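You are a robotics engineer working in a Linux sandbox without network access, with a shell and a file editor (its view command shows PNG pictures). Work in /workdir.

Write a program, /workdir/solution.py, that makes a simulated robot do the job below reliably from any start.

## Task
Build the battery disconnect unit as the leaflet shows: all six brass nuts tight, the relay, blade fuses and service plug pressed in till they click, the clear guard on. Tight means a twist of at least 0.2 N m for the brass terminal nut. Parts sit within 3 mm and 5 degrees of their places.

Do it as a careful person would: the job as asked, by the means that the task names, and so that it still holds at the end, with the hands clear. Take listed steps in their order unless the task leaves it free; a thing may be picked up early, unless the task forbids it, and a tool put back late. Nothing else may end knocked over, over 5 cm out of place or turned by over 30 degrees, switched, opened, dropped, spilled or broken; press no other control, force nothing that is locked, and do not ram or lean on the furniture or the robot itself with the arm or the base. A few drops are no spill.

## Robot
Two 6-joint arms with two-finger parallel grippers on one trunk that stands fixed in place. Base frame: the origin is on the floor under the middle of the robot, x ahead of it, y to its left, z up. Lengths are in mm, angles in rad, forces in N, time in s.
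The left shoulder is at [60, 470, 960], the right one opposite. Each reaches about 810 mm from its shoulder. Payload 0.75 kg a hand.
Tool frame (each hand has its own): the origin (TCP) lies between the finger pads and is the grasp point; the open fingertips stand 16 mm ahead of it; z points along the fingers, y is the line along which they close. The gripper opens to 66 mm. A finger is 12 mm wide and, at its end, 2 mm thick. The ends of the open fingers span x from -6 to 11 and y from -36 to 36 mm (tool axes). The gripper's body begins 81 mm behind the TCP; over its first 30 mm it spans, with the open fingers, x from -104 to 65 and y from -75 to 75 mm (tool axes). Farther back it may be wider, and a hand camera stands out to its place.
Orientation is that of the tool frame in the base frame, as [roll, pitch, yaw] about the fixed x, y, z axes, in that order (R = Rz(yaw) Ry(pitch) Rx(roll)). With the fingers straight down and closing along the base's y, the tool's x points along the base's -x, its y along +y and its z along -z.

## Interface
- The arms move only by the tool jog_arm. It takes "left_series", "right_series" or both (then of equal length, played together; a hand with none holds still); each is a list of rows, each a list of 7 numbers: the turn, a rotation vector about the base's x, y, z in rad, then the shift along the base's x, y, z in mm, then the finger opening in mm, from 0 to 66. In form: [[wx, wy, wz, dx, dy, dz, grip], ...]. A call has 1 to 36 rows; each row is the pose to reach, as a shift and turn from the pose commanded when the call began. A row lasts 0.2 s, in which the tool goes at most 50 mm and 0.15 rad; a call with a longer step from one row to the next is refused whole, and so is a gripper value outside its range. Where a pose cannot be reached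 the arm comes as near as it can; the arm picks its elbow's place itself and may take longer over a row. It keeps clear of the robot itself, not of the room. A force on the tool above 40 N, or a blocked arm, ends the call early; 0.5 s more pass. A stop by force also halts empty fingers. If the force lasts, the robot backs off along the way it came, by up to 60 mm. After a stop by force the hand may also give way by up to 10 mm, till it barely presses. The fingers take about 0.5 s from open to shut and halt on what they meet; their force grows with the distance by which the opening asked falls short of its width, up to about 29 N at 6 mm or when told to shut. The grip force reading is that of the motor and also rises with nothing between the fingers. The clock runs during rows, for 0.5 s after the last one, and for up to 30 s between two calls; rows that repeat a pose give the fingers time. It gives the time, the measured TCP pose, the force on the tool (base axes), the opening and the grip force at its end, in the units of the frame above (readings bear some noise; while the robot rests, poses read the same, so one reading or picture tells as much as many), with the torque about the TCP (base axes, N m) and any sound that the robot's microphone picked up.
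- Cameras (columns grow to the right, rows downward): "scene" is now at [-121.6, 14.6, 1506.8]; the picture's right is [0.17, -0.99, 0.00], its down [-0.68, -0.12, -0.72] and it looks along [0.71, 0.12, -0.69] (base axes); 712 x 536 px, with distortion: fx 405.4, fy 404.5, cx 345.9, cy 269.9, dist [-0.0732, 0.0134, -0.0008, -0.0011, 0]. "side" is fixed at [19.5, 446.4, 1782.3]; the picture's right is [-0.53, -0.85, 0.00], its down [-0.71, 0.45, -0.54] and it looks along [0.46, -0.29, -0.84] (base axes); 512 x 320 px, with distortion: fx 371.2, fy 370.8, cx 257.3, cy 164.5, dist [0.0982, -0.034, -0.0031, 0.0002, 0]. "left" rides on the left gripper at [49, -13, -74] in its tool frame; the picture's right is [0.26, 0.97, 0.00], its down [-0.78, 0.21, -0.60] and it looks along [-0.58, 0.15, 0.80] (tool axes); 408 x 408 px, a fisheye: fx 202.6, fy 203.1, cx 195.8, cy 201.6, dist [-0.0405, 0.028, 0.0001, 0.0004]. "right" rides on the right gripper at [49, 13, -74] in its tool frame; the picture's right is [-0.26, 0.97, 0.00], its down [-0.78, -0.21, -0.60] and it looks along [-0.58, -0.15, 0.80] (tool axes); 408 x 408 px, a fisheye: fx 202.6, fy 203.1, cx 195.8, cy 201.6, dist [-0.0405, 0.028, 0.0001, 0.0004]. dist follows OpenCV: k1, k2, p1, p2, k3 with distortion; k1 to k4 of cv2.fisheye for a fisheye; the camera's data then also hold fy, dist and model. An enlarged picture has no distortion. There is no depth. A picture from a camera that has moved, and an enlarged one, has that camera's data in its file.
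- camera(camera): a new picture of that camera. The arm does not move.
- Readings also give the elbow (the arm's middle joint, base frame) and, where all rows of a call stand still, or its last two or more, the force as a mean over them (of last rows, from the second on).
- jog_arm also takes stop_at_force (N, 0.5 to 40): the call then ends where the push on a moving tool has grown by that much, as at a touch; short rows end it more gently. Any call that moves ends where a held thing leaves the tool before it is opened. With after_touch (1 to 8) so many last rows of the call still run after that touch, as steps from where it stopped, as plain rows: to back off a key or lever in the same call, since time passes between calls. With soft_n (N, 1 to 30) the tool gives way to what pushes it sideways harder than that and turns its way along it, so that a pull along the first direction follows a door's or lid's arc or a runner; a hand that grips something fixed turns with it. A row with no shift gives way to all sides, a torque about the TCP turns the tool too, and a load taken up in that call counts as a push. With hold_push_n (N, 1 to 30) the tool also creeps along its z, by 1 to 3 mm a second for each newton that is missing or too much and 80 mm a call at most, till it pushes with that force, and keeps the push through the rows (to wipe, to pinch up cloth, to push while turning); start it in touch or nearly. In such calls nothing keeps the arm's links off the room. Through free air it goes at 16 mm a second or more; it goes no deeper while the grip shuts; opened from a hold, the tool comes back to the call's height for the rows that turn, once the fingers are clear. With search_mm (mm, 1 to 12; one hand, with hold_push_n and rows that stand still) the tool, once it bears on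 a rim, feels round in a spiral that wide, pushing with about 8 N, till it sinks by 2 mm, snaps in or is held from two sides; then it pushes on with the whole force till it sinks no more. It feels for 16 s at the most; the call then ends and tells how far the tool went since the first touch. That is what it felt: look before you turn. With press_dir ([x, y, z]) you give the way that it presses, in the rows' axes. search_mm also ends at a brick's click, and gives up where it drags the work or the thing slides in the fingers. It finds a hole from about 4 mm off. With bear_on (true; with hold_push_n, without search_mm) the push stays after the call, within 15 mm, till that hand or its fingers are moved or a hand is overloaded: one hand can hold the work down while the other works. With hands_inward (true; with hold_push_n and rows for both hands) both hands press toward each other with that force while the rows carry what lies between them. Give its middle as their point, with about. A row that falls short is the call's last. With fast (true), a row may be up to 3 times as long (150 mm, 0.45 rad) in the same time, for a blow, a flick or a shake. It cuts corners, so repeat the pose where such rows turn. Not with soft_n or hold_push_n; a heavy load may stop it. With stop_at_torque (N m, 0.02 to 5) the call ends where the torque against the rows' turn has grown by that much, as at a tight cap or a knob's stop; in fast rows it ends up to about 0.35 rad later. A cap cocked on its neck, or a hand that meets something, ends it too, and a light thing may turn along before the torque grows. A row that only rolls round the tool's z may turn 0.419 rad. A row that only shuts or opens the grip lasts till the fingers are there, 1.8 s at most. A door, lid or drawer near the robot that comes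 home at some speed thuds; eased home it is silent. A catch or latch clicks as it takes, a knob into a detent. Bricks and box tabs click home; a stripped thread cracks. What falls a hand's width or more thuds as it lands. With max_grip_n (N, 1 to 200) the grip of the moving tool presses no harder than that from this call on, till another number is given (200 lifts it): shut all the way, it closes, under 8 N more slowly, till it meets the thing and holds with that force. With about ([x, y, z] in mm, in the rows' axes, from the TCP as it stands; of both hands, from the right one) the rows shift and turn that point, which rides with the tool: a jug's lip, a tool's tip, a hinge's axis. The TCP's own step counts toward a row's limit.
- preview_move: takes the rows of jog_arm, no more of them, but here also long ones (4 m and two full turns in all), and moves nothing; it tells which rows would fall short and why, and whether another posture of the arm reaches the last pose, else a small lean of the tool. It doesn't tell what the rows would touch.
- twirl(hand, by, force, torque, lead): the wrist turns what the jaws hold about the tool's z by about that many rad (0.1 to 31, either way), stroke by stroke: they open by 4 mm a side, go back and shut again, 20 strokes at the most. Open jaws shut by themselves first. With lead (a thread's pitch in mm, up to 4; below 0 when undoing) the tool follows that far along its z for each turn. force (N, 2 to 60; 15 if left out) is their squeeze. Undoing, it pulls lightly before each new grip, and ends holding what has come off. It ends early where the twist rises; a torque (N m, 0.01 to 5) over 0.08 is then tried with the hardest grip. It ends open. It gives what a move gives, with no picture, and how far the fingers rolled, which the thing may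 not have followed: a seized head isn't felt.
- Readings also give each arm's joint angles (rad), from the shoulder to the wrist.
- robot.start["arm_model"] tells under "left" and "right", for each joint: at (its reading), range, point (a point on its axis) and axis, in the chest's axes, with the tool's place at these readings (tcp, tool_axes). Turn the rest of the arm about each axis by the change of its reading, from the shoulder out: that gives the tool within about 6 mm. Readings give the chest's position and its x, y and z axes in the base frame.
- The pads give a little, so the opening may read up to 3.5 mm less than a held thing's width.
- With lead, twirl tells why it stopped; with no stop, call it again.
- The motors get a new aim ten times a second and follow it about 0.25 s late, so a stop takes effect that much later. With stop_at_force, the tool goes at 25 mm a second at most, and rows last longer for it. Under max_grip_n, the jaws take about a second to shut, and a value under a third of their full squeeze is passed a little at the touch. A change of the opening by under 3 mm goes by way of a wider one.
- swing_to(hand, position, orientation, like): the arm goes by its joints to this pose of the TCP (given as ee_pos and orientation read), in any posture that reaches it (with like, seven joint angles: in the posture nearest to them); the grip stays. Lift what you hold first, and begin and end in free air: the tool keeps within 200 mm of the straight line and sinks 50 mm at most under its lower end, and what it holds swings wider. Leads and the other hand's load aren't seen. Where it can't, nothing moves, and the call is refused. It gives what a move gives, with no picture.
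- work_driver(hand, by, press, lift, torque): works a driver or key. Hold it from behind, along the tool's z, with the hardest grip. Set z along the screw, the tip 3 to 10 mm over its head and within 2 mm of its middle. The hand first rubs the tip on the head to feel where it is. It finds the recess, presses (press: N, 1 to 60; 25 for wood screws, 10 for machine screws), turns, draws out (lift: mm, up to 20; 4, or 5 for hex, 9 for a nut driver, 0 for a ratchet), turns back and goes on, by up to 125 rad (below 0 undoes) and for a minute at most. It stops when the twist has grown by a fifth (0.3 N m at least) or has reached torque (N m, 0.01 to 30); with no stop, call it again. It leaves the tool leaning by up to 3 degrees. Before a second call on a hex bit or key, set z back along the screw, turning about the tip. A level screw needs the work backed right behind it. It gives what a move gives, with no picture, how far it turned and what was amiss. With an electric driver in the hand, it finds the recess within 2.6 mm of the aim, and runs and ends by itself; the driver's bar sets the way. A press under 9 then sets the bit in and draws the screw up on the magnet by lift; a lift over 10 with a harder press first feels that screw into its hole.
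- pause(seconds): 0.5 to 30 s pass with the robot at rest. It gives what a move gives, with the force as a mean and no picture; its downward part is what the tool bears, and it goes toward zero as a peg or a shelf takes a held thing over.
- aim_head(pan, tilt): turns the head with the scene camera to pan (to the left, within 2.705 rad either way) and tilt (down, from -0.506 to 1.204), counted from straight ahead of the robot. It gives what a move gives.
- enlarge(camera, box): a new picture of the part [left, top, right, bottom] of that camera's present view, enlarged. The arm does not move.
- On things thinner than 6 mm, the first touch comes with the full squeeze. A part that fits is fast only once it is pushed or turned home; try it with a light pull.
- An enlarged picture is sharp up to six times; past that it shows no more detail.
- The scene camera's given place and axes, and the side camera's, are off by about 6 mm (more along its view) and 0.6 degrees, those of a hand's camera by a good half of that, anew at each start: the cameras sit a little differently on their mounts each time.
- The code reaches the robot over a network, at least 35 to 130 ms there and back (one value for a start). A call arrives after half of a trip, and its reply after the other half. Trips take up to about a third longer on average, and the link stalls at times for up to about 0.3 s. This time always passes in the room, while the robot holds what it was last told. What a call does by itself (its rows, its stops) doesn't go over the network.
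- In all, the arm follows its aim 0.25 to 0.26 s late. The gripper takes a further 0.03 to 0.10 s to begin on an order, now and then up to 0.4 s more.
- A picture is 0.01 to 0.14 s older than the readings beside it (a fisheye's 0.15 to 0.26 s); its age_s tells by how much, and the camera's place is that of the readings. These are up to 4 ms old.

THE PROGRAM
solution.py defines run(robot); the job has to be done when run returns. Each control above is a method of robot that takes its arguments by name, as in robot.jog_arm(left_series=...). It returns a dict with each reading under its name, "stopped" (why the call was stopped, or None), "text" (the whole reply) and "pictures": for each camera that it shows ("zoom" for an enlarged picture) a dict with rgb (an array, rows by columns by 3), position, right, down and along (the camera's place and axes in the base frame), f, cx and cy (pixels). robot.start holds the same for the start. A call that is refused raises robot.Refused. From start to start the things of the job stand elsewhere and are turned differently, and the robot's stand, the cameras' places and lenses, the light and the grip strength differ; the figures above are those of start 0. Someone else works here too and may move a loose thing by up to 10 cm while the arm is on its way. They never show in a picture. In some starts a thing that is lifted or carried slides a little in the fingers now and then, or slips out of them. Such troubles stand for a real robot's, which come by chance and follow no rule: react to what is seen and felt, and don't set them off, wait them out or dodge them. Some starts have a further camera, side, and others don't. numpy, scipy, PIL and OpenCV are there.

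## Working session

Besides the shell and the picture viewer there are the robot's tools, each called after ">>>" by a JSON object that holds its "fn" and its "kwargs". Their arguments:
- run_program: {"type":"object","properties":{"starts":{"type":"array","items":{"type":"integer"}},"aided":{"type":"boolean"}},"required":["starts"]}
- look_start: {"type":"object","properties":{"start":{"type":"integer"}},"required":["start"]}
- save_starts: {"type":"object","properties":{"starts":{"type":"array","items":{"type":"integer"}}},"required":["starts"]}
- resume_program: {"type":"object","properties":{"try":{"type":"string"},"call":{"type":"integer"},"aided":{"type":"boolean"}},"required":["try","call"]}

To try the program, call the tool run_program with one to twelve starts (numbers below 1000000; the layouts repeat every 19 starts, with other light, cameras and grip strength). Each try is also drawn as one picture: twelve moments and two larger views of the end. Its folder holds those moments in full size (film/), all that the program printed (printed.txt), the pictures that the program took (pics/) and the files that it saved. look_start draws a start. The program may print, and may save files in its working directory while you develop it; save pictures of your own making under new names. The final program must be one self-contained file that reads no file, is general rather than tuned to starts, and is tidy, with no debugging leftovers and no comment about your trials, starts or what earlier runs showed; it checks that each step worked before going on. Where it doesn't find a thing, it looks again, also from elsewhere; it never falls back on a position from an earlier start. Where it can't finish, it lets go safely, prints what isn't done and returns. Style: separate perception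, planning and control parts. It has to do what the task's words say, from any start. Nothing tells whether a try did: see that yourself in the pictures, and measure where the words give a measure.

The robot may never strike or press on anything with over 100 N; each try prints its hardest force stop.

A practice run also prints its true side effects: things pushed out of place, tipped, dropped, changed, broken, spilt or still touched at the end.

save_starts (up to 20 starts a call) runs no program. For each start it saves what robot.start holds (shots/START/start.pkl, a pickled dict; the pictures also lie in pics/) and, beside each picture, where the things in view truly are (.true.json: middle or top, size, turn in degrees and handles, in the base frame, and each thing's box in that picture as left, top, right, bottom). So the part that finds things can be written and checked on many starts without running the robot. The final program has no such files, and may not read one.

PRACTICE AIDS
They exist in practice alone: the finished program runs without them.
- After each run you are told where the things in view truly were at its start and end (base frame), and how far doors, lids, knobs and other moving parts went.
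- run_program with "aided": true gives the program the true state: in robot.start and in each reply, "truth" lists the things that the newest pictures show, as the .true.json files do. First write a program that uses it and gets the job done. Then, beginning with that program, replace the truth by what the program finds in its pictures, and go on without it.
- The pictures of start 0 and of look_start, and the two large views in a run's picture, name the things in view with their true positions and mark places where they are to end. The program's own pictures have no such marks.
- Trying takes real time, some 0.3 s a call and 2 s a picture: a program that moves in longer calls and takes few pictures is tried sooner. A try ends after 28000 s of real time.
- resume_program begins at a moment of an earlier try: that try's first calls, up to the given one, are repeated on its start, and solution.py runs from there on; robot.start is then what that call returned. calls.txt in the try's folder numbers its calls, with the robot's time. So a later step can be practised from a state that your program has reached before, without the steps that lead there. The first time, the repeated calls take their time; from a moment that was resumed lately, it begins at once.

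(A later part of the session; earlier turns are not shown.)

```bash
cd /workdir; cat src/j_skills.py src/k_job.py
```

```text
from i_planning import *  # build: drop

# ----------------------------------------------------------------------------
# Control: the skills
# ----------------------------------------------------------------------------

TWIST = 0.24        # a nut is turned till it resists with this torque (N m)
TOW_FORCE = 7.0     # what each hand pulls with to slide the chassis (N)


class Worker:
    """The robot at its bench."""

    def __init__(self, robot):
        self.link, self.world = Link(robot), World()
        self.arms = [Arm(self.link, side) for side in SIDES]
        self.eyes, self.planner = Eyes(self.link, self.world, self.arms), Planner(self.world, self.arms)

    def say(self, *words):  # build: drop
        print(f"[{self.link.calls} {self.link.readings['clock']:.0f}s c{__import__('time').process_time():.0f} f{__import__('rig')._n[0]}]", *words)  # build: drop

    # Getting about

    @staticmethod
    def rest_posture(arm):
        return arm.chain.solve(make_pose(tool_axes(0, 0, math.pi), (270, -610 * arm.chain.sign, 1020)))

    def clear_view(self):
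        """Takes both arms out of the head's view, before anything is known of the bench."""
        for arm in self.arms:
            arm.resync()
            arm.glide([self.planner.lifted(arm, arm.joints(), 1020), self.rest_posture(arm)])

    def travel(self, arm, q, opening=None):
        opening = arm.opening if opening is None else opening
        arm.glide(self.planner.route(arm, q, max(opening, arm.width()), arm.held), 120 if arm.held else 190, opening)

    def park(self, arm):
        if np.abs(arm.joints() - self.rest_posture(arm)).max() > 0.1:
            self.travel(arm, self.rest_posture(arm))

    def make_way(self, arm=None):
        for other in self.arms:
            if other is not arm:
                self.park(other)

    def back_off(self, arm, upward=False):
        """Draws the hand back along its fingers, or straight up, as far as the arm allows."""
        T = arm.pose()
        poses = np.array([shift(z=LIFT * share) @ T if upward else backed(T, HOVER * share) for share in np.linspace(1, 0.3, 8)])
        arm.glide(arm.line(poses[np.argmax(np.r_[joint_slack(arm.model.solve(poses[:-1])) > -0.05, True])]), 60)

    def calibrate(self, arm, views=9):
        """Looks at the chassis from the postures in which the arm's model is least sure."""
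        lookouts = self.planner.lookouts(arm, apply(self.world.chassis.pose, (0, 0, 40)))
        for _ in range(2 * views):
            if len(arm.model.sightings) >= views or not lookouts:
                break
            if arm.model.sightings:
                k = np.argmax([np.linalg.slogdet(arm.model.doubt(q))[1] - 0.15 * norm(q - arm.joints()) for q in lookouts])
            else:
                k = np.argmin([arm.model.pose(q)[2, 2] + abs(q[3]) + abs(q[5]) / 3 for q in lookouts])
            self.travel(arm, lookouts.pop(k), WIDEST)
            self.eyes.take_bearings(arm)
        if len(arm.model.sightings) < 4:
            raise Trouble(f"the {arm.side} hand's camera could not find the chassis")
        self.say("calibrated", len(arm.model.sightings), np.abs(arm.model.misses()[:, :3]).max(1))  # build: drop
        self.park(arm)

    def look_from_near(self, point):
        """Brings the nearer arm's camera to where it sees a point well. Gives the arm."""
        arm = min(self.arms, key=lambda arm: norm(arm.chain.shoulder - point))
        lookouts = self.planner.lookouts(arm, point)
        if not lookouts:
            raise Trouble("no hand can get a look at that spot")
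        self.make_way(arm)
        self.travel(arm, min(lookouts, key=lambda q: norm((arm.model.pose(q) @ arm.model.mount())[:3, 3] - point - 100 * UP)), WIDEST)
        return arm

    # Taking and leaving

    def take(self, move):
        """Picks a thing up. Tells whether it lay as the move was planned for; if not, it is left lying."""
        arm, thing, planned = move.arm, move.thing, move.thing.pose
        self.make_way(arm)
        self.travel(arm, arm.model.solve(backed(planned @ move.pick)), move.opening)
        if not self.eyes.inspect(thing, arm):
            raise Lost(thing)
        far, turn = thing.kind.off(thing.pose, planned)
        T = self.planner.off_the_ground(thing, thing.pose @ move.pick, move.opening)
        self.say("take", thing.kind.name, arm.side, "off %.1f %.1f tilt %.0f up %.1f" % (far, turn / DEG, 180 - tilt_of(T) / DEG, (T - thing.pose @ move.pick)[2, 3]))  # build: drop
        if far > 4 or turn > 9 * DEG or joint_slack(arm.model.solve(T)) < -0.005:
            return False
        arm.approach(T, HOVER - 10)
        found = inverse(arm.pose()) @ thing.pose
        print("   at grasp", difference(arm.pose(), T) * [1, 1, 1, 57, 57, 57], end=" ")  # build: drop
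        arm.grip(0)
        print("width", arm.width(), move.width, self.link.readings[arm.side + "_finger_force"])  # build: drop
        skewed = not np.allclose(move.pick, move.hold)
        if not -5 < arm.width() - move.width < 3 + 8 * skewed:
            raise Trouble(f"the fingers did not close on the {thing.kind.name}")
        centre = apply(found @ move.hold, PINCH)
        centred = shift(y=-centre[1]) @ found
        arm.held = Held(thing, turned_about(centred, rotation_between((found @ move.hold)[:3, 1], Y_AXIS), centre * (1, 0, 1)), arm.width() - 8 * skewed, thing.pose)
        self.back_off(arm, upward=True)
        if not self.eyes.see_held(arm, [centred, blend(centred, arm.held.grasp, 0.5)] * skewed):
            raise Trouble(f"the {thing.kind.name} is not in the hand as it should be")
        return True

    def let_go(self, arm):
        arm.held = None
        arm.grip(arm.width() + 9)
        self.back_off(arm)

    def set_down(self, arm, pose):
        """Puts the held thing on the bench."""
        thing = arm.held.thing
        self.travel(arm, arm.model.solve(shift(z=25) @ pose @ inverse(arm.held.grasp)))
        self.eyes.see_held(arm)
        T = self.planner.off_the_ground(thing, shift(z=-0.8) @ pose @ inverse(arm.held.grasp), arm.width() + 5)
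        arm.glide(arm.line(shift(z=15) @ T, T), 30)
        self.let_go(arm)
        if not (self.eyes.see_left(arm, thing) or self.eyes.inspect(thing, arm)):
            raise Lost(thing, "is not where it was set down")

    # Fitting

    def aim(self, arm, goal, place):
        """Brings the held thing just over its goal on the chassis. Gives the chassis' pose as the arm's model sees it."""
        chassis, over = self.world.chassis.pose, shift(z=place.depth + 5) @ goal
        if not self.eyes.see_held(arm):
            raise Trouble(f"the {place.name} is not in the hand as it should be")
        for _ in range(3):
            T = chassis @ over @ inverse(arm.held.grasp)
            arm.glide(arm.line(T), 30)
            arm.confirm(T, 9.0)
            chassis = self.eyes.see_seat(arm, apply(chassis @ goal, place.sights))
            change = difference(chassis @ over @ inverse(arm.held.grasp), T)
            print("   aim", change * [1, 1, 1, 57, 57, 57], difference(chassis, self.world.chassis.pose)[:3])  # build: drop
            if norm(change[:3]) < 1.5 and norm(change[3:]) < 1.5 * DEG:
                break
        return chassis

    def enter(self, arm, chassis, goal, place):
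        """Lowers the held thing onto its place, a little aside at each new attempt. Tells whether it went in."""
        for k in range(6):
            aside = shift(*0.55 * math.sqrt(k) * np.array([math.cos(2.4 * k), math.sin(2.4 * k)]))
            above, below = (chassis @ aside @ shift(z=place.depth + z) @ goal @ inverse(arm.held.grasp) for z in (3.5, -place.entered - 3.5))
            arm.follow(arm.paced(arm.line(above, below), 12))
            off = difference(inverse(chassis) @ arm.held.thing.pose, goal)
            print("   enter", k, place.depth, off * [1, 1, 1, 57, 57, 57], arm.force())  # build: drop
            if off[2] < place.depth - place.entered + 0.25 * min(k, 3):
                return True
        return False

    def push_home(self, arm, chassis, goal, place):
        """Takes the held thing down to its goal, and presses it there till it clicks, if it is one that does. Tells whether it got there."""
        for force in (0, 6, 12, 17, 22, 27) if place.clicks else () if place.kind is NUT else (2,):
            stop = arm.press(chassis @ goal @ inverse(arm.held.grasp), force)
            print("   press", force, difference(inverse(chassis) @ arm.held.thing.pose, goal) * [1, 1, 1, 57, 57, 57], arm.force(), self.link.sounds)  # build: drop
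            if stop or "snap" in self.link.sounds:
                break
        height = (inverse(chassis) @ arm.held.thing.pose - goal)[2, 3]
        return place.kind is NUT or height < 3.2 or "snap" in self.link.sounds

    def seat(self, arm, goal, place):
        """Puts the held thing into its place, at the pose goal on the chassis, and lets go of it."""
        thing = arm.held.thing
        for _ in range(4):
            over = self.world.chassis.pose @ shift(z=place.depth + 16) @ goal
            self.travel(arm, arm.model.solve(over @ inverse(arm.held.grasp)))
            chassis = self.aim(arm, goal, place)
            self.link.sounds.clear()
            entered = self.enter(arm, chassis, goal, place)
            if entered and self.push_home(arm, chassis, goal, place):
                break
            arm.glide(arm.line(shift(z=(over - thing.pose)[2, 3]) @ arm.pose()), 30)
            if place.kind is RELAY and not entered:     # from above, it doesn't show which way its blades run
                arm.held, thing.pose = arm.held._replace(grasp=arm.held.grasp @ QUARTER_TURN), thing.pose @ QUARTER_TURN
                cost, goal = self.planner.goal_as_held(arm, place)
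                if cost == np.inf:
                    raise Trouble("the relay has to be taken anew, to go in a quarter turn round")
        else:
            raise Trouble(f"the {place.name} did not go in")
        pinch = apply(inverse(arm.held.grasp), PINCH)
        arm.ease()
        self.let_go(arm)
        if place.clicks and "snap" in self.link.sounds:
            thing.pose = self.world.chassis.pose @ goal
        else:
            seen = self.eyes.see_left(arm, thing)
            off, lean = apply(inverse(chassis) @ thing.pose, pinch) - apply(goal, pinch), tilt_of(inverse(chassis @ goal) @ thing.pose)
            self.say("seated", place.name, seen, off, "lean %.1f" % (lean / DEG), self.link.sounds)  # build: drop
            if not seen:
                raise Lost(thing, "is not where it was left")
            if place.kind is NUT and off[2] < -1.5:
                thing.pose = NUT.look_alikes(thing.pose)[0]
                raise Trouble(f"the {place.name} is upside down")
            if norm(off[:2]) > 3.0 or off[2] > (place.depth - 0.3 if place.kind is NUT else 2.6) or lean > 5 * DEG:
                raise Trouble(f"the {place.name} does not sit in its place")
        thing.place = place

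    def screw(self, nut):
        """Turns a nut that sits on its stud, stroke by stroke, till it is tight."""
        end = (self.world.chassis.pose @ nut.place.pose)[:3, 3]
        arm, poses = self.planner.strokes(nut, end)
        self.make_way(arm)
        self.travel(arm, arm.model.solve(backed(shift(*nut.pose[:3, 3]) @ poses[0], 32)), NUT_OPENING)
        if not self.eyes.see_left(arm, nut):
            nut.place = None
            raise Lost(nut, "is no longer on its stud")
        centre, upright = nut.pose[:3, 3].copy(), poses[0, 2, 2] < -0.999
        self.say("strokes", arm.side, len(poses), "tilt %.0f" % (180 - tilt_of(poses[0]) / DEG), centre - end)  # build: drop
        arm.approach(shift(*centre) @ poses[0], 25)
        turns, stops, drop = 0.0, 0, PITCH * STROKE_STEP / 360
        while stops < 2 and turns < 10:
            free = int((centre[2] - end[2] - 1.7) / drop)
            brisk = upright and free > 8 and not stops
            stroke = shift(*centre) @ (poses[:free] @ shift(PINCH[0]) if brisk else poses[:MOST_ROWS - 1])
            stops = stops + 1 if self._stroke(arm, stroke, brisk) else 0
            turns += (len(stroke) - 1) * STROKE_STEP / 360
            centre[2] = max(centre[2] - drop * (len(stroke) - 1), end[2])
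        self.back_off(arm)
        nut.pose = make_pose(nut.pose[:3, :3], np.r_[centre[:2], end[2]])
        seen = self.eyes.see_left(arm, nut)
        self.say("screwed %.1f turns" % turns, stops, seen, nut.pose[:3, 3] - end)  # build: drop
        if stops < 2 or not seen or nut.pose[2, 3] > end[2] + 2.5:
            raise Trouble(f"the {nut.place.name} did not get tight")

    def _stroke(self, arm, poses, brisk):
        """Turns the nut through these poses of the tool, if brisk by the wrist alone, and goes back with open fingers. Tells whether it resisted."""
        postures = arm.model.solve(poses)
        if np.abs(postures[:, 5] - arm.joints()[5]).argmin():
            arm.follow(postures[:np.abs(postures[:, 5] - arm.joints()[5]).argmin() + 1][::-1])
        if norm(difference(poses[0], arm.pose())[:3]) > 3.5:
            arm.approach(poses[0], 8)
        if brisk:
            arm.ease(postures[0])
        arm.grip(0)
        width = arm.width()  # build: drop
        if arm.width() < 20:
            raise Trouble("the fingers missed the nut")
        commands = [np.r_[arm.command[:5], postures[-1, 5]]] if brisk else arm.commands_for(list(postures[1:]) + [postures[-1]])
        stop = arm.send(commands, stop_at_torque=TWIST)
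        print("   stroke", brisk, "%.0f/%.0f" % (abs(arm.joints()[5] - postures[0, 5]) / DEG, (len(poses) - 1) * 7.5), width, arm.width(), bool(stop), arm.force(), apply(arm.pose(), PINCH * (not brisk, 0, 1)) - apply(poses[0], PINCH * (not brisk, 0, 1))) if stop or len(poses) > 20 else None  # build: drop
        arm.grip(NUT_OPENING)
        if brisk and not stop:
            arm.send([np.r_[arm.command[:5], postures[0, 5]]])
        return bool(stop) and "torque grew" in stop

    def tow(self, goal):
        """Slides the chassis to the pose goal, with a hand on a post at either side."""
        tools, way = self.planner.tow_holds(goal), (goal - self.world.chassis.pose)[:3, 3]
        for arm, T in zip(self.arms, tools):
            self.travel(arm, arm.model.solve(backed(T)), 36)
            arm.approach(T, HOVER - 10)
            arm.grip(0)
            self.say("tow grip", arm.width(), arm.joints()[2])  # build: drop
            if not 14 < arm.width() < 27:
                raise Trouble("the fingers did not close on a post")
        shares, commands = np.r_[0, 0, np.linspace(0, 1, int(norm(way) / 3) + 2), 1], {}
        for arm in self.arms:
            postures = arm.model.solve(np.array([shift(*way * share) @ arm.pose() for share in shares]))
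            commands[arm] = arm.commands_for(postures) + [arm.give(q, TOW_FORCE * min(1, k / 3) * unit(way)) for k, q in enumerate(postures)]
        stop = play(commands)  # build: as play(commands)
        gone = np.mean([(arm.pose() - T)[:3, 3] for arm, T in zip(self.arms, tools)], 0)
        self.say("towed", way, gone, stop, [arm.force() for arm in self.arms])  # build: drop
        self.world.move_chassis(shift(*gone[:2]) @ self.world.chassis.pose)
        for arm in self.arms:
            arm.ease()
            arm.grip(36)
        for arm in self.arms:
            self.back_off(arm)
        self.make_way()
        if not self.eyes.see_chassis(4.0):
            raise Trouble("the chassis is not where it was left")
from j_skills import *  # build: drop
import contextlib  # build: import

# ----------------------------------------------------------------------------
# The job
# ----------------------------------------------------------------------------

PATCH = np.array(list(itertools.product(*[np.linspace(-80, 80, 9)] * 2, [0])))      # what one look from near takes in, round a spot


class Job(Worker):
    ATTEMPTS = 8

    def __init__(self, robot):
        super().__init__(robot)
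        self.done, self.shunned, self.keep_off, self.lost = [], [], [], []

    def steps(self):
        """The steps in the leaflet's order, by name."""
        steps = {"chassis": self.bring_chassis}
        for place in PLACES:
            steps[place.name] = functools.partial(self.fit, place)
            if place.kind is NUT:
                steps[place.name + " tight"] = functools.partial(self.tighten, place)
        return steps

    def run(self):
        try:
            if not self.world.chassis:
                self.prepare()
                __import__("rig").checkpoint(self, "cal")  # build: drop
            for name, step in self.steps().items():
                if name not in self.done:
                    self.say("==", name)  # build: drop
                    self.persist(step)
                    self.done.append(name)
                    __import__("rig").checkpoint(self, name.replace(" ", "_"))  # build: drop
        except Trouble as trouble:
            print(f"Giving up: {trouble}.")
        self.finish()
        left = [name for name in self.steps() if name not in self.done]
        print("Not done: " + ", ".join(left) + "." if left else "The disconnect unit is built.")

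    def prepare(self):
        """Finds the bench and the things on it, and learns where the hands truly are."""
        self.clear_view()
        for _ in range(3):
            picture = self.eyes.survey()
            if self.world.lay_out(picture):
                break
        else:
            raise Trouble("the chassis is not to be seen")
        self.world.find(picture, PARTS)
        for arm in self.arms:
            self.calibrate(arm)

    def persist(self, step):
        """Does a step; after any trouble the hands are cleared and the bench is looked over anew."""
        for attempt in range(self.ATTEMPTS):
            try:
                if attempt:
                    self.recover()
                return step()
            except Trouble as trouble:
                print(f"Trouble: {trouble}.")
                self.lost += [trouble.thing] if isinstance(trouble, Lost) else []
                self.say("trouble")  # build: drop
        raise Trouble("the step failed again and again")

    def clear_hand(self, arm, for_good=False):
        """Sets down what the hand holds, or opens it, and takes it out of the way. What has nowhere to lie stays in it, or for good goes back."""
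        if arm.held:
            self.back_off(arm, upward=True)
            self.eyes.see_held(arm)
            rest = self.planner.put_away(arm, self.keep_off)
            if rest is not None or for_good:
                self.set_down(arm, arm.held.origin if rest is None else rest)
        elif np.abs(arm.joints() - self.rest_posture(arm)).max() > 0.1:
            self.let_go(arm)
        self.park(arm)

    def recover(self):
        lost = [thing for thing in self.world.things if thing in self.lost]
        for thing in lost:
            self.world.forget(thing)
        for arm in self.arms:
            self.clear_hand(arm)
        self.eyes.see_chassis()
        for thing in lost:
            if self.world.over_chassis(thing, 40):
                self.look_for(thing.kind, np.r_[thing.middle()[:2], self.world.bench_z + 45])
        self.make_way()
        self.eyes.take_stock()

    def finish(self):
        for arm, _ in itertools.product(self.arms if self.world.chassis else (), range(3)):
            with contextlib.suppress(Trouble):
                self.clear_hand(arm, True)

    def carry_out(self, move, place=None):
        """Does a planned move, or what of it the thing's true pose allows. A way of taking it that fails is shunned at that spot."""
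        arm, thing = move.arm, move.thing
        self.shunned.append(Attempt(thing.kind, thing.middle(), arm, (thing.pose @ move.pick)[:3, :3]))
        if not self.take(move):
            self.shunned.pop()
            return
        fits = self.planner.putting_costs(arm, move.goal[None])[0] < np.inf
        rest = None if fits else self.planner.put_away(arm, self.keep_off)
        self.say("did not fit", rest is None) if not fits else None  # build: drop
        if rest is None and move.final:
            self.seat(arm, inverse(self.world.chassis.pose) @ move.goal, place)
        else:
            self.set_down(arm, move.goal if rest is None else rest)
        if fits:
            self.shunned.pop()

    def bring_chassis(self):
        """Draws the chassis within both arms' reach, after moving what is in its way or on the wrong side."""
        for _ in range(4):
            goal = self.planner.chassis_goal()
            if norm((goal - self.world.chassis.pose)[:3, 3]) < 12:
                self.keep_off = []
                return
            self.keep_off = [self.planner.lane(goal)]
            self.stage(goal, self.keep_off[0])
            self.make_way()
            self.eyes.take_stock()
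            if not any(lies_in(thing, self.keep_off[0]) for thing in self.world.things):
                self.tow(goal)
        raise Trouble("the chassis is not yet within reach")

    def stage(self, goal, lane):
        things = self.planner.allotment(goal)
        for k, place in sorted(((k, p) for k, p in enumerate(PLACES) if p.name in things), key=lambda kp: not lies_in(things[kp[1].name], lane)):
            ends = self.planner.ends(place, goal, self.planner.foreseen(goal, PLACES[:k]))[0]
            for _ in range(5):
                move = self.planner.staging_move(things[place.name], ends, lane, self.shunned)
                if not move:
                    break
                self.carry_out(move)

    def thing_for(self, place):
        """The loose thing that goes to a place. One that is missing is sought anew."""
        for search in (self.recover, functools.partial(self.seek, place.kind), None):
            thing = self.planner.allotment(self.world.chassis.pose).get(place.name)
            if thing:
                return thing
            if search:
                search()
        raise Trouble(f"no {place.kind.name} is to be found")

    def seek(self, kind):
        """Looks for a missing thing with the hands' cameras: on the chassis, then on the bench, first where the head sees least."""
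        self.world.ghosts.clear()
        spots = apply(self.world.bench, [(x, y, MAT + 10) for x in range(-480, 481, 160) for y in (-135, 0, 135)])
        spots = sorted(spots, key=lambda spot: self.eyes.share_seen(self.eyes.head, None, spot + PATCH))
        for spot in [*apply(self.world.chassis.pose, [(x, y, 45) for x in (-70, 70) for y in (-50, 50)]), *spots]:
            if len(self.world.of_kind(kind)) < kind.count:
                self.look_for(kind, spot)

    def look_for(self, kind, spot):
        with contextlib.suppress(Trouble):
            picture = self.eyes.from_hand(self.look_from_near(spot), spot + PATCH, 0)
            self.world.find(picture, [kind], self.eyes.robot(), (spot, 120))
            __import__("rig").keep_scene(picture, self.eyes)  # build: drop

    def fit(self, place):
        if any(thing.place is place for thing in self.world.things):
            return
        self.eyes.see_chassis(1.0)
        for arm in self.arms:
            if arm.held and arm.held.thing.kind is place.kind:
                return self.seat(arm, self.planner.goal_as_held(arm, place, True)[1], place)
        for _ in range(10):
            thing = self.thing_for(place)
            move = self.planner.next_move(thing, place, self.shunned)
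            self.say("plan %.1f" % self.planner.cost, move and (move.final, move.arm.side))  # build: drop
            if move:
                self.carry_out(move, place)
            elif not self.eyes.inspect(thing, self.look_from_near(thing.middle())):
                raise Lost(thing)
            if thing.place:
                return
        raise Trouble(f"there is no way to get the {place.name} into its place")

    def tighten(self, place):
        self.fit(place)
        self.screw(next(thing for thing in self.world.things if thing.place is place))


def run(robot):
    Job(robot).run()
```

```bash
cd /workdir; cat src/g_control.py src/h_sight.py
```

```text
from b_kinematics import *  # build: drop
from c_fitting import *  # build: drop
from d_models import *  # build: drop
from collections import namedtuple  # build: import

# ----------------------------------------------------------------------------
# Control: moving a soft arm to where it truly is wanted
# ----------------------------------------------------------------------------

WIDEST = 66.0
MOST_ROWS = 36
BENT = 1.1      # with the elbow straighter than this, friction reads as a force near the stop's limit when the arm draws in


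# grasp: the thing's pose in the tool frame; width: the opening's reading; origin: the thing's pose before it was taken.
Held = namedtuple("Held", "thing grasp width origin")


class Trouble(Exception):
    """A step did not go as planned."""


class Lost(Trouble):
    """A thing is not where it was believed to be."""

    def __init__(self, thing, how="is not where it was"):
        super().__init__(f"the {thing.kind.name} {how}")
        self.thing = thing


class Link:
    """The calls to the robot, and its latest readings."""

    def __init__(self, robot):
        self.robot, self.readings, self.lenses = robot, robot.start, robot.start["pictures"]
        self.sounds = []
        self.calls = 0  # build: drop

    def call(self, name, **arguments):
        self.calls += 1  # build: drop
        try:
            reply = getattr(self.robot, name)(**arguments)
        except self.robot.Refused as refusal:
            raise Trouble(f"the robot refused {name}: {refusal}") from None
        self.sounds += [reply["heard"]] if reply.get("heard") else []
        if reply.get("heard") or reply.get("stopped") and "torque grew" not in reply["stopped"]:  # build: drop
            print("   !", self.calls, name, reply.get("heard"), reply.get("stopped"))  # build: drop
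        if "left_ee_pos" in reply:
            self.readings = reply
        return reply

    def shot(self, camera, bounds=None):
        if bounds is None:
            return self.call("camera", camera=camera)["pictures"][camera]
        return self.call("enlarge", camera=camera, box=[int(round(b)) for b in bounds])["pictures"]["zoom"]

    def tool(self, side):
        R = Rotation.from_euler("xyz", self.readings[side + "_orientation"]).as_matrix()
        return make_pose(R, self.readings[side + "_ee_pos"])


class Arm:
    """One arm. A joint rests short of its command by its friction and load, so commands lead the joints' way by that much."""

    STIFFNESS = 1e3 * np.array([120.0, 165.0, 220.0, 100.0, 100.0, 100.0])        # N mm for each rad

    def __init__(self, link, side):
        self.link, self.side, self.chain = link, side, Chain(side)
        camera = inverse(link.tool(side)) @ Picture.stated_pose(link.lenses[side])
        self.model = Calibration(self.chain, camera)
        self.command = None
        self.way = np.ones(6)      # +1 or -1: the way in which each joint last moved
        self.opening = WIDEST
        self.held = None

    def joints(self):
        return self.chain.solve(self.link.tool(self.side))

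    def pose(self):
        return self.model.pose(self.joints())

    def eye(self):
        return self.pose() @ self.model.mount()

    def bodies(self, q=None, opening=None):
        """The upper arm, the forearm, the palm and the two fingers."""
        upper, fore, tool = self.model.links(self.joints() if q is None else q)
        return [Body(UPPER_ARM_SHAPE, upper), Body(FOREARM_SHAPE, fore)] + hand_bodies(self.side, tool, self.width() if opening is None else opening)

    def width(self):
        return self.link.readings[self.side + "_gripper_width"]

    def force(self):
        return np.array(self.link.readings[self.side + "_ft_force"])

    def give(self, q, force, torque=(0, 0, 0)):
        """How far the joints give way when the tool exerts this force (N) and torque (N mm)."""
        return self.chain.jacobian(q).T @ np.r_[force, torque] / self.STIFFNESS

    def lead(self, q, way):
        upper, fore, tool = self.chain.links(q)
        out = np.array([math.cos(q[0]), self.chain.sign * math.sin(q[0]), 0])
        wrist, forearm, hand = (fore[:3, 3] - upper[:3, 3]) @ out / 100, FOREARM * fore[:3, 2] @ out / 100, WRIST_TO_TOOL * tool[:3, 2] @ out / 100
        sag = np.array([0, 0.55 - 5.37 * wrist, -1.9 - 1.74 * (forearm + 0.3 * hand), 0, -hand, 0])
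        friction = np.array([2.4, 7.4 + 2.69 * wrist, 7.2, 2.5, 3.6, 2.8])
        load = self.give(q, UP * (self.held.thing.kind.weight if self.held else 0))
        return 1e-3 * (sag + way * friction) + load + 0.45 * way * np.abs(load)

    def resync(self):
        """Makes the commanded pose known, as it is neither at the start nor after a stop."""
        self.command = self.joints() + self.lead(self.joints(), 0)
        T = self.chain.pose(self.command)
        self.link.call("swing_to", hand=self.side, position=T[:3, 3].tolist(),
                       orientation=Rotation.from_matrix(T[:3, :3]).as_euler("xyz").tolist())

    def send(self, commands, opening=None, **options):
        """Commands these joint angles, a row each; a step that is too long for a row is cut up. Tells why it was stopped, if it was."""
        self.opening = self.opening if opening is None else float(np.clip(opening, 0, WIDEST))
        steps = [self.command]
        for command in np.clip(commands, JOINT_RANGE[:, 0] + 0.005, JOINT_RANGE[:, 1] - 0.005):
            step = self.chain.jacobian((steps[-1] + command) / 2) @ (command - steps[-1])
            count = int(max(norm(step[:3]) / 44, norm(step[3:]) / (0.138 if norm((command - steps[-1])[:5]) > 1e-9 else 0.41))) + 1
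            steps += list(np.linspace(steps[-1], command, count + 1)[1:])
        return play({self: steps[1:]}, **options)

    def rows(self, commands):
        origin = self.chain.pose(self.command)
        return [np.roll(difference(self.chain.pose(q), origin), 3).tolist() + [self.opening] for q in commands]

    def take_stock(self, command, stop):
        """After a call: keeps track of the command, and of the thing in the hand."""
        self.command = command
        if stop:
            self.resync()
        if self.held:
            thing = self.held.thing
            thing.pose = self.pose() @ self.held.grasp
            if self.width() < self.held.width - 4 or stop and "left the tool" in stop:
                self.held = None
                raise Lost(thing, f"slipped from the {self.side} hand")

    def commands_for(self, targets):
        """The commands under which the joints pass through these angles."""
        commands, farthest = [], self.joints()
        for target in targets:
            moves = ((target - farthest) * self.way > 0) | (np.abs(target - farthest) > 0.0015)
            self.way = np.where(moves, np.where(target > farthest, 1.0, -1.0), self.way)
            farthest = np.where(moves, target, farthest)
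            commands.append(target + self.lead(target, self.way))
        return np.array(commands)

    def follow(self, targets, opening=None, **options):
        """Passes through these joint angles, a row each, and comes to rest. Tells why it was stopped, if it was."""
        return self.send(self.commands_for(list(targets) + [targets[-1]]), opening, **options)

    def paced(self, waypoints, speed):
        """Joint angles, one set for each row, along waypoints at up to speed (mm/s), with a soft start and end."""
        points = np.array([self.joints()] + list(waypoints))
        steps = [self.chain.jacobian((a + b) / 2) @ (b - a) for a, b in zip(points, points[1:])]
        speeds = np.minimum(speed, 25 + 350 * np.maximum(0, (points[1:, 2] + points[:-1, 2]) / 2 - 0.82))
        time = np.r_[0, np.cumsum([max(norm(s[:3]), 300 * norm(s[3:]), 1e-6) for s in steps] / speeds)]
        count = int(time[-1] / 0.2) + 2
        pace = np.minimum(1, np.minimum(np.arange(count) + 1, np.arange(count)[::-1] + 1) / 2)
        return list(np.array([np.interp(np.cumsum(pace) / pace.sum() * time[-1], time, column) for column in points.T]).T)

    def glide(self, waypoints, speed=190.0, opening=None):
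        """Goes through joint waypoints in free air. Friction alone may stop a stretched arm, which then goes on more slowly."""
        waypoints = np.array(waypoints)
        for attempt in range(7):
            stop = self.follow(self.paced(waypoints, speed), opening)
            if not stop:
                return self.confirm(self.model.pose(waypoints[-1]), 12.0)
            if attempt > 1 and self.joints()[2] > BENT + 0.3:
                break
            waypoints, speed = waypoints[np.abs(waypoints - self.joints()).sum(1).argmin():], 20 if attempt % 2 else 10
            if attempt and self.joints()[2] < BENT + 0.15 and waypoints[:, 2].max() > self.joints()[2] + 0.05:
                self._bend_elbow()
                waypoints = waypoints[np.argmax(np.r_[waypoints[:-1, 2] > self.joints()[2], True]):]
        raise Trouble(f"the {self.side} arm was stopped: {stop}")

    def _bend_elbow(self):
        """Lifts by the shoulder while the elbow opens, then bends the elbow while the shoulder sinks: so their friction cancels in the reading."""
        for step in ((-0.19, -0.05), (0.03, 0.25)):
            if self.follow(np.linspace(self.joints(), self.joints() + (0, *step, 0, -sum(step), 0), 8)[1:]):
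                break

    def line(self, *poses):
        """Joint waypoints along straight lines from where the tool is through poses."""
        waypoints, last = [], self.pose()
        for T in poses:
            step = difference(T, last)
            count = int(max(norm(step[:3]) / 5, norm(step[3:]) / 0.05)) + 1
            waypoints += [nudge(last, step * (k + 1) / count) for k in range(count)]
            last = T
        return list(self.model.solve(np.array(waypoints)))

    def approach(self, T, start):
        """Comes to T along the fingers, from so far back. Each command lands with an error of its own, so after a bad one it comes again."""
        aim = T
        for back in (start, 12, 12):
            self.glide(self.line(aim @ shift(z=-back), aim), 40)
            miss = difference(T, self.pose())
            if norm(miss[:3]) < 2.4:
                break
            aim = nudge(aim, 0.5 * miss)
        self.confirm(T, 5.0)

    def confirm(self, T, within):
        if norm(difference(T, self.pose())[:3]) > within:
            raise Trouble(f"the {self.side} hand did not get to where it was sent")

    def press(self, T, force):
        """Goes on to the pose T, and bears down there with this force."""
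        commands = list(self.commands_for(self.paced(self.line(T), 15)))
        push = self.give(self.model.solve(T), -force * UP)
        return self.send(commands + [commands[-1] + share * push for share in np.r_[np.linspace(0, 1, int(force / 2.5) + 2)[1:], 1]])

    def ease(self, q=None):
        """Takes the push off the joints, so that they stay where they are, or creep toward q."""
        q = self.joints() if q is None else q
        self.send([q + self.lead(q, 0)])

    def grip(self, opening, **options):
        """Moves only the fingers."""
        self.send([self.command], opening, **options)


def play(commands, **options):
    """Sends each arm its joint commands, as many for one as for the other. Tells why they were stopped, if they were."""
    link = next(iter(commands)).link
    for first in range(0, max(map(len, commands.values())), MOST_ROWS):
        batches = {arm: steps[first:first + MOST_ROWS] for arm, steps in commands.items()}
        stop = link.call("jog_arm", **{arm.side + "_series": arm.rows(batch) for arm, batch in batches.items()}, **options)["stopped"]
        for arm, batch in batches.items():
            arm.take_stock(batch[-1], stop)
        if stop:
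            return stop
    return None
from f_world import *  # build: drop
from g_control import *  # build: drop

# ----------------------------------------------------------------------------
# Perception: taking pictures and measuring in them
# ----------------------------------------------------------------------------

HEAD_AIM = dict(pan=0.0, tilt=0.85)
SURVEYED = np.array(list(itertools.product((235, 880), (-690, 690), (740, 800))), float)


class Eyes:
    """The head's camera, which stays as it is aimed, and the cameras of the hands."""

    def __init__(self, link, world, arms):
        self.link, self.world, self.arms = link, world, arms
        self.head = None

    def robot(self):
        return [body for arm in self.arms for body in arm.bodies()]

    def scene(self):
        return self.world.bodies() + self.world.furniture + self.robot()

    def survey(self):
        """One sharp picture of the whole bench."""
        if self.head is None:
            self.link.call("aim_head", **HEAD_AIM)
        wide = self.link.shot("scene")
        self.head = self.head or Frame(Picture.stated_pose(wide))
        picture = Picture(wide, self.head)
        pixels = np.clip(picture.project(SURVEYED), 0, picture.size)
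        tile = np.round(picture.size / 5.5)
        starts = [np.linspace(a, b - t, int((b - a - t) / (t - 12)) + 2) for a, b, t in zip(pixels.min(0), pixels.max(0), tile)]
        tiles = [self.link.shot("scene", (u, v, u + tile[0], v + tile[1])) for v in starts[1] for u in starts[0]]
        return Picture(stitched(tiles, wide), self.head)

    def _close_up(self, camera, frame, points, margin):
        lens = Picture(self.link.lenses[camera], frame)
        pixels = np.clip(lens.project((points[:, None] + margin * np.vstack([np.eye(3), -np.eye(3)])).reshape(-1, 3)), 0, lens.size)
        size = lens.size * np.clip((np.ptp(pixels, axis=0) / lens.size).max(), 1 / 6, 1)
        if size[0] > 0.55 * lens.size[0]:
            return Picture(self.link.shot(camera), frame)
        low = np.clip((pixels.min(0) + pixels.max(0) - size) / 2, 0, lens.size - size)
        return Picture(self.link.shot(camera, np.r_[low, low + size]), frame)

    def from_head(self, points, margin=10.0):
        return self._close_up("scene", self.head, points, margin)

    def from_hand(self, arm, points=None, margin=5.0, frame=None):
        """The hand's picture of these points, or its whole picture."""
        frame = frame or Frame(arm.eye())
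        return Picture(self.link.shot(arm.side), frame) if points is None else self._close_up(arm.side, frame, points, margin)

    def take_bearings(self, arm):
        """Finds where the hand's camera is from the chassis and the mats, and corrects the arm's model. Tells whether it could."""
        q, frame = arm.joints(), Frame(arm.eye())
        doubt = arm.model.doubt(q)
        frame.belief, frame.weight = frame.pose.copy(), np.linalg.inv(2 * doubt)
        wide, marks = self.from_hand(arm, frame=frame), [self.world.chassis] + self.world.trays
        pairs, scene = [(wide, body) for body in marks], self.scene()
        if np.trace(doubt[3:, 3:]) > DEG ** 2:
            for step in (3, 2):
                Fit(pairs, [frame], scene, 400).run((step,), search=True)
        Fit(pairs, [frame], scene, 600).run((2, 1))
        close = self.from_hand(arm, apply(self.world.chassis.pose, [(-60, -75, 30), (60, -75, 30), (0, 36, 60)]), frame=frame)
        frame.expect(3, DEG)
        fit = Fit(pairs + [(close, self.world.chassis)], [frame], scene, 900).run((1, 1))
        quality, count = fit.quality(self.world.chassis)
        self.last = fit, quality, count  # build: drop
        if quality > 0.3 and count > 100:
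            arm.model.learn(q, frame.pose, frame.covariance)
            return True
        return False

    def share_seen(self, frame, body, points=None):
        """The share of a body, or of some points, that nothing else hides from a camera."""
        points = apply(body.pose, body.shape.skin(body.shape.radius / 4)) if points is None else points
        sight = points - frame.pose[:3, 3]
        far = cast_rays([other for other in self.scene() if other is not body], frame.pose[:3, 3], unit(sight))[0]
        return float(np.mean(far > np.linalg.norm(sight, axis=1) - 3))

    def inspect(self, thing, arm):
        """Measures anew where a loose thing lies, from a hand and from the head. Tells whether it is still about there."""
        others, kind = [body for body in self.scene() if body is not thing], thing.kind
        pictures, search = [], None
        if self.share_seen(self.head, thing) > 0.5:
            pictures.append(self.from_head(thing.corners(), 15))
            plain = apply(thing.pose, kind.plain.skin(kind.plain.radius / 6))
            if self.share_seen(self.head, thing, plain) > 0.6 and not self.world.over_chassis(thing):
                search = self.world.search_at(self.world.coloured(pictures[0], others), kind, pictures[0].project(plain.mean(0)))
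        near = self.from_hand(arm, thing.corners(), 10)
        sought = self.world.candidates(self.world.coloured(near, others), kind, others, (thing.middle(), 22))
        merit, seen = self.world.best_of(kind, [thing.pose] + [found.pose for _, found in sought[:1]], pictures + [near], others, search)
        self.note(seen.debug[2], f"inspect {kind.name} {merit:.2f}")  # build: drop
        if merit < (0.1 if search else 0.18):
            return False
        alike = [seen.pose, seen.pose @ QUARTER_TURN] if kind is RELAY and seen.pose[2, 2] > 0.7 else [seen.pose]
        thing.pose = kind.nearest(min(alike, key=lambda T: kind.off(T, thing.pose)[1]), thing.pose)
        return True

    def _with_head(self, thing, points, pictures):
        """Adds the head's picture of these points if enough of the thing shows. Gives the frames that are then free."""
        if self.share_seen(self.head, thing) < 0.25:
            return []
        pictures.append(self.from_head(points, 15))
        pictures[-1].frame = Frame(self.head.pose).expect(0.7, 0.01 * DEG)
        return [pictures[-1].frame]

    def _refit(self, thing, arm, guesses, spread, turn, axes=np.eye(3)):
        """Fits a thing near each of the guessed poses, give or take spread and turn, or more if need be. Keeps the best, and tells how well it fits."""
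        corners = np.vstack([apply(T, thing.shape.hull) for T in guesses])
        pictures, fits = [self.from_hand(arm, corners, 8)], []
        frames = self._with_head(thing, corners, pictures)
        for leeway in (0, 1, 3):
            for guess in guesses if leeway < 3 or max(fits)[1] < 0.36 else ():
                for frame in frames:
                    frame.pose = frame.belief.copy()
                thing.pose = guess
                for searching, steps in ((leeway > 0, (0.5 + 0.5 * leeway, 0.5)), (False, (0.4, 0.2))):
                    thing.expect(np.multiply(spread, leeway if searching else 1), turn * (leeway if searching else 1), axes=axes)
                    fit = Fit([(picture, thing) for picture in pictures], [thing] + frames, self.scene(), 400).run(steps, searching, thing.middle())
                strain, quality = difference(thing.pose, guess), fit.quality()[0]
                fits.append((quality - min(0.15, 0.01 * strain @ thing.weight @ strain), quality, len(fits), thing.pose))
                thing.debug = fit if max(fits) is fits[-1] else thing.debug  # build: drop
        _, quality, _, thing.pose = max(fits)
        self.note(thing.debug, f"refit {thing.kind.name} {max(fits)[2]}")  # build: drop
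        return quality

    def see_held(self, arm, others=()):
        """Measures how the thing lies in the hand: about as believed, or in one of the other grasps. Tells whether it is there."""
        thing, tool = arm.held.thing, arm.pose()
        quality = self._refit(thing, arm, [tool @ grasp for grasp in (arm.held.grasp, *others)], (2, 1, 2), np.array([2, 4, 2]) * DEG, tool[:3, :3])
        print("   held q %.2f" % quality, difference(inverse(tool) @ thing.pose, arm.held.grasp) * [1, 1, 1, 57, 57, 57])  # build: drop
        arm.held = arm.held._replace(grasp=inverse(tool) @ thing.pose)
        return quality > 0.25

    def see_left(self, arm, thing):
        """Measures where a thing lies that the hand has just let go of. Tells whether it is about where it was left."""
        before = thing.pose  # build: drop
        quality = self._refit(thing, arm, [thing.pose], 2.0, 3 * DEG)
        print("   left q %.2f" % quality, difference(thing.pose, before) * [1, 1, 1, 57, 57, 57])  # build: drop
        return quality > 0.25

    def see_seat(self, arm, sights):
        """Measures the held thing and the chassis together, round these points. Gives the chassis' pose as the arm's model sees it."""
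        thing, tool, frame = arm.held.thing, arm.pose(), Frame(arm.eye())
        pictures = [self.from_hand(arm, point[None], 22, frame) for point in sights if self.share_seen(frame, thing, point + 12 * np.vstack([np.eye(3), -np.eye(3)])) > 0.3]
        pictures.append(self.from_hand(arm, frame=frame))
        chassis = Thing(CHASSIS, self.world.chassis.pose).expect(1.0, 0.2 * DEG)
        thing.expect((0.7, 0.4, 0.7), np.array([0.7, 1.5, 0.7]) * DEG, axes=tool[:3, :3])
        free = [thing, chassis] + self._with_head(thing, sights, pictures)
        scene = [chassis if body is self.world.chassis else body for body in self.scene()]
        fit = Fit(list(itertools.product(pictures, (thing, chassis))), free, scene, 400).run((0.5, 0.25, 0.2), at=thing.middle())
        self.note(fit, f"seat {thing.kind.name}")  # build: drop
        arm.held = arm.held._replace(grasp=inverse(tool) @ thing.pose)
        return chassis.pose

    def see_chassis(self, spread=2.0):
        """Measures anew, from the head, where the chassis stands."""
        chassis = Thing(CHASSIS, self.world.chassis.pose)
        picture = self.from_head(chassis.corners(), 3 * spread)
        scene = [chassis if body is self.world.chassis else body for body in self.scene()]
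        for searching, size in ((True, spread), (False, 1.0)):
            chassis.expect((size, size, 0.02), (1e-5, 1e-5, 0.5 * size * DEG))
            fit = Fit([(picture, chassis)], [chassis], scene, 1200).run((max(1, size / 2), 0.6), searching, chassis.middle())
        self.note(fit, "chassis")  # build: drop
        print("   chassis q %.2f" % fit.quality()[0], (difference(chassis.pose, self.world.chassis.pose) * [1, 1, 1, 57, 57, 57])[[0, 1, 5]])  # build: drop
        if fit.quality()[0] > 0.25:
            self.world.move_chassis(chassis.pose)
        return fit.quality()[0] > 0.25

    def take_stock(self):
        """Surveys the bench: forgets the loose things that are gone from their spots, and seeks all that are missing."""
        picture, held = self.survey(), [arm.held.thing for arm in self.arms if arm.held]
        for thing in [thing for thing in self.world.things if not thing.place and thing not in held]:
            others = [body for body in self.scene() if body is not thing]
            if self.share_seen(self.head, thing) > 0.5 and not self.world.shows(picture, thing, others):
                print("   gone:", thing.kind.name)  # build: drop
                self.world.forget(thing)
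        self.world.find(picture, PARTS, self.robot())
        __import__("rig").keep_scene(picture, self)  # build: drop

    def note(self, fit, text):  # build: drop
        import rig  # build: drop
        rig.show(fit, text)  # build: drop
```

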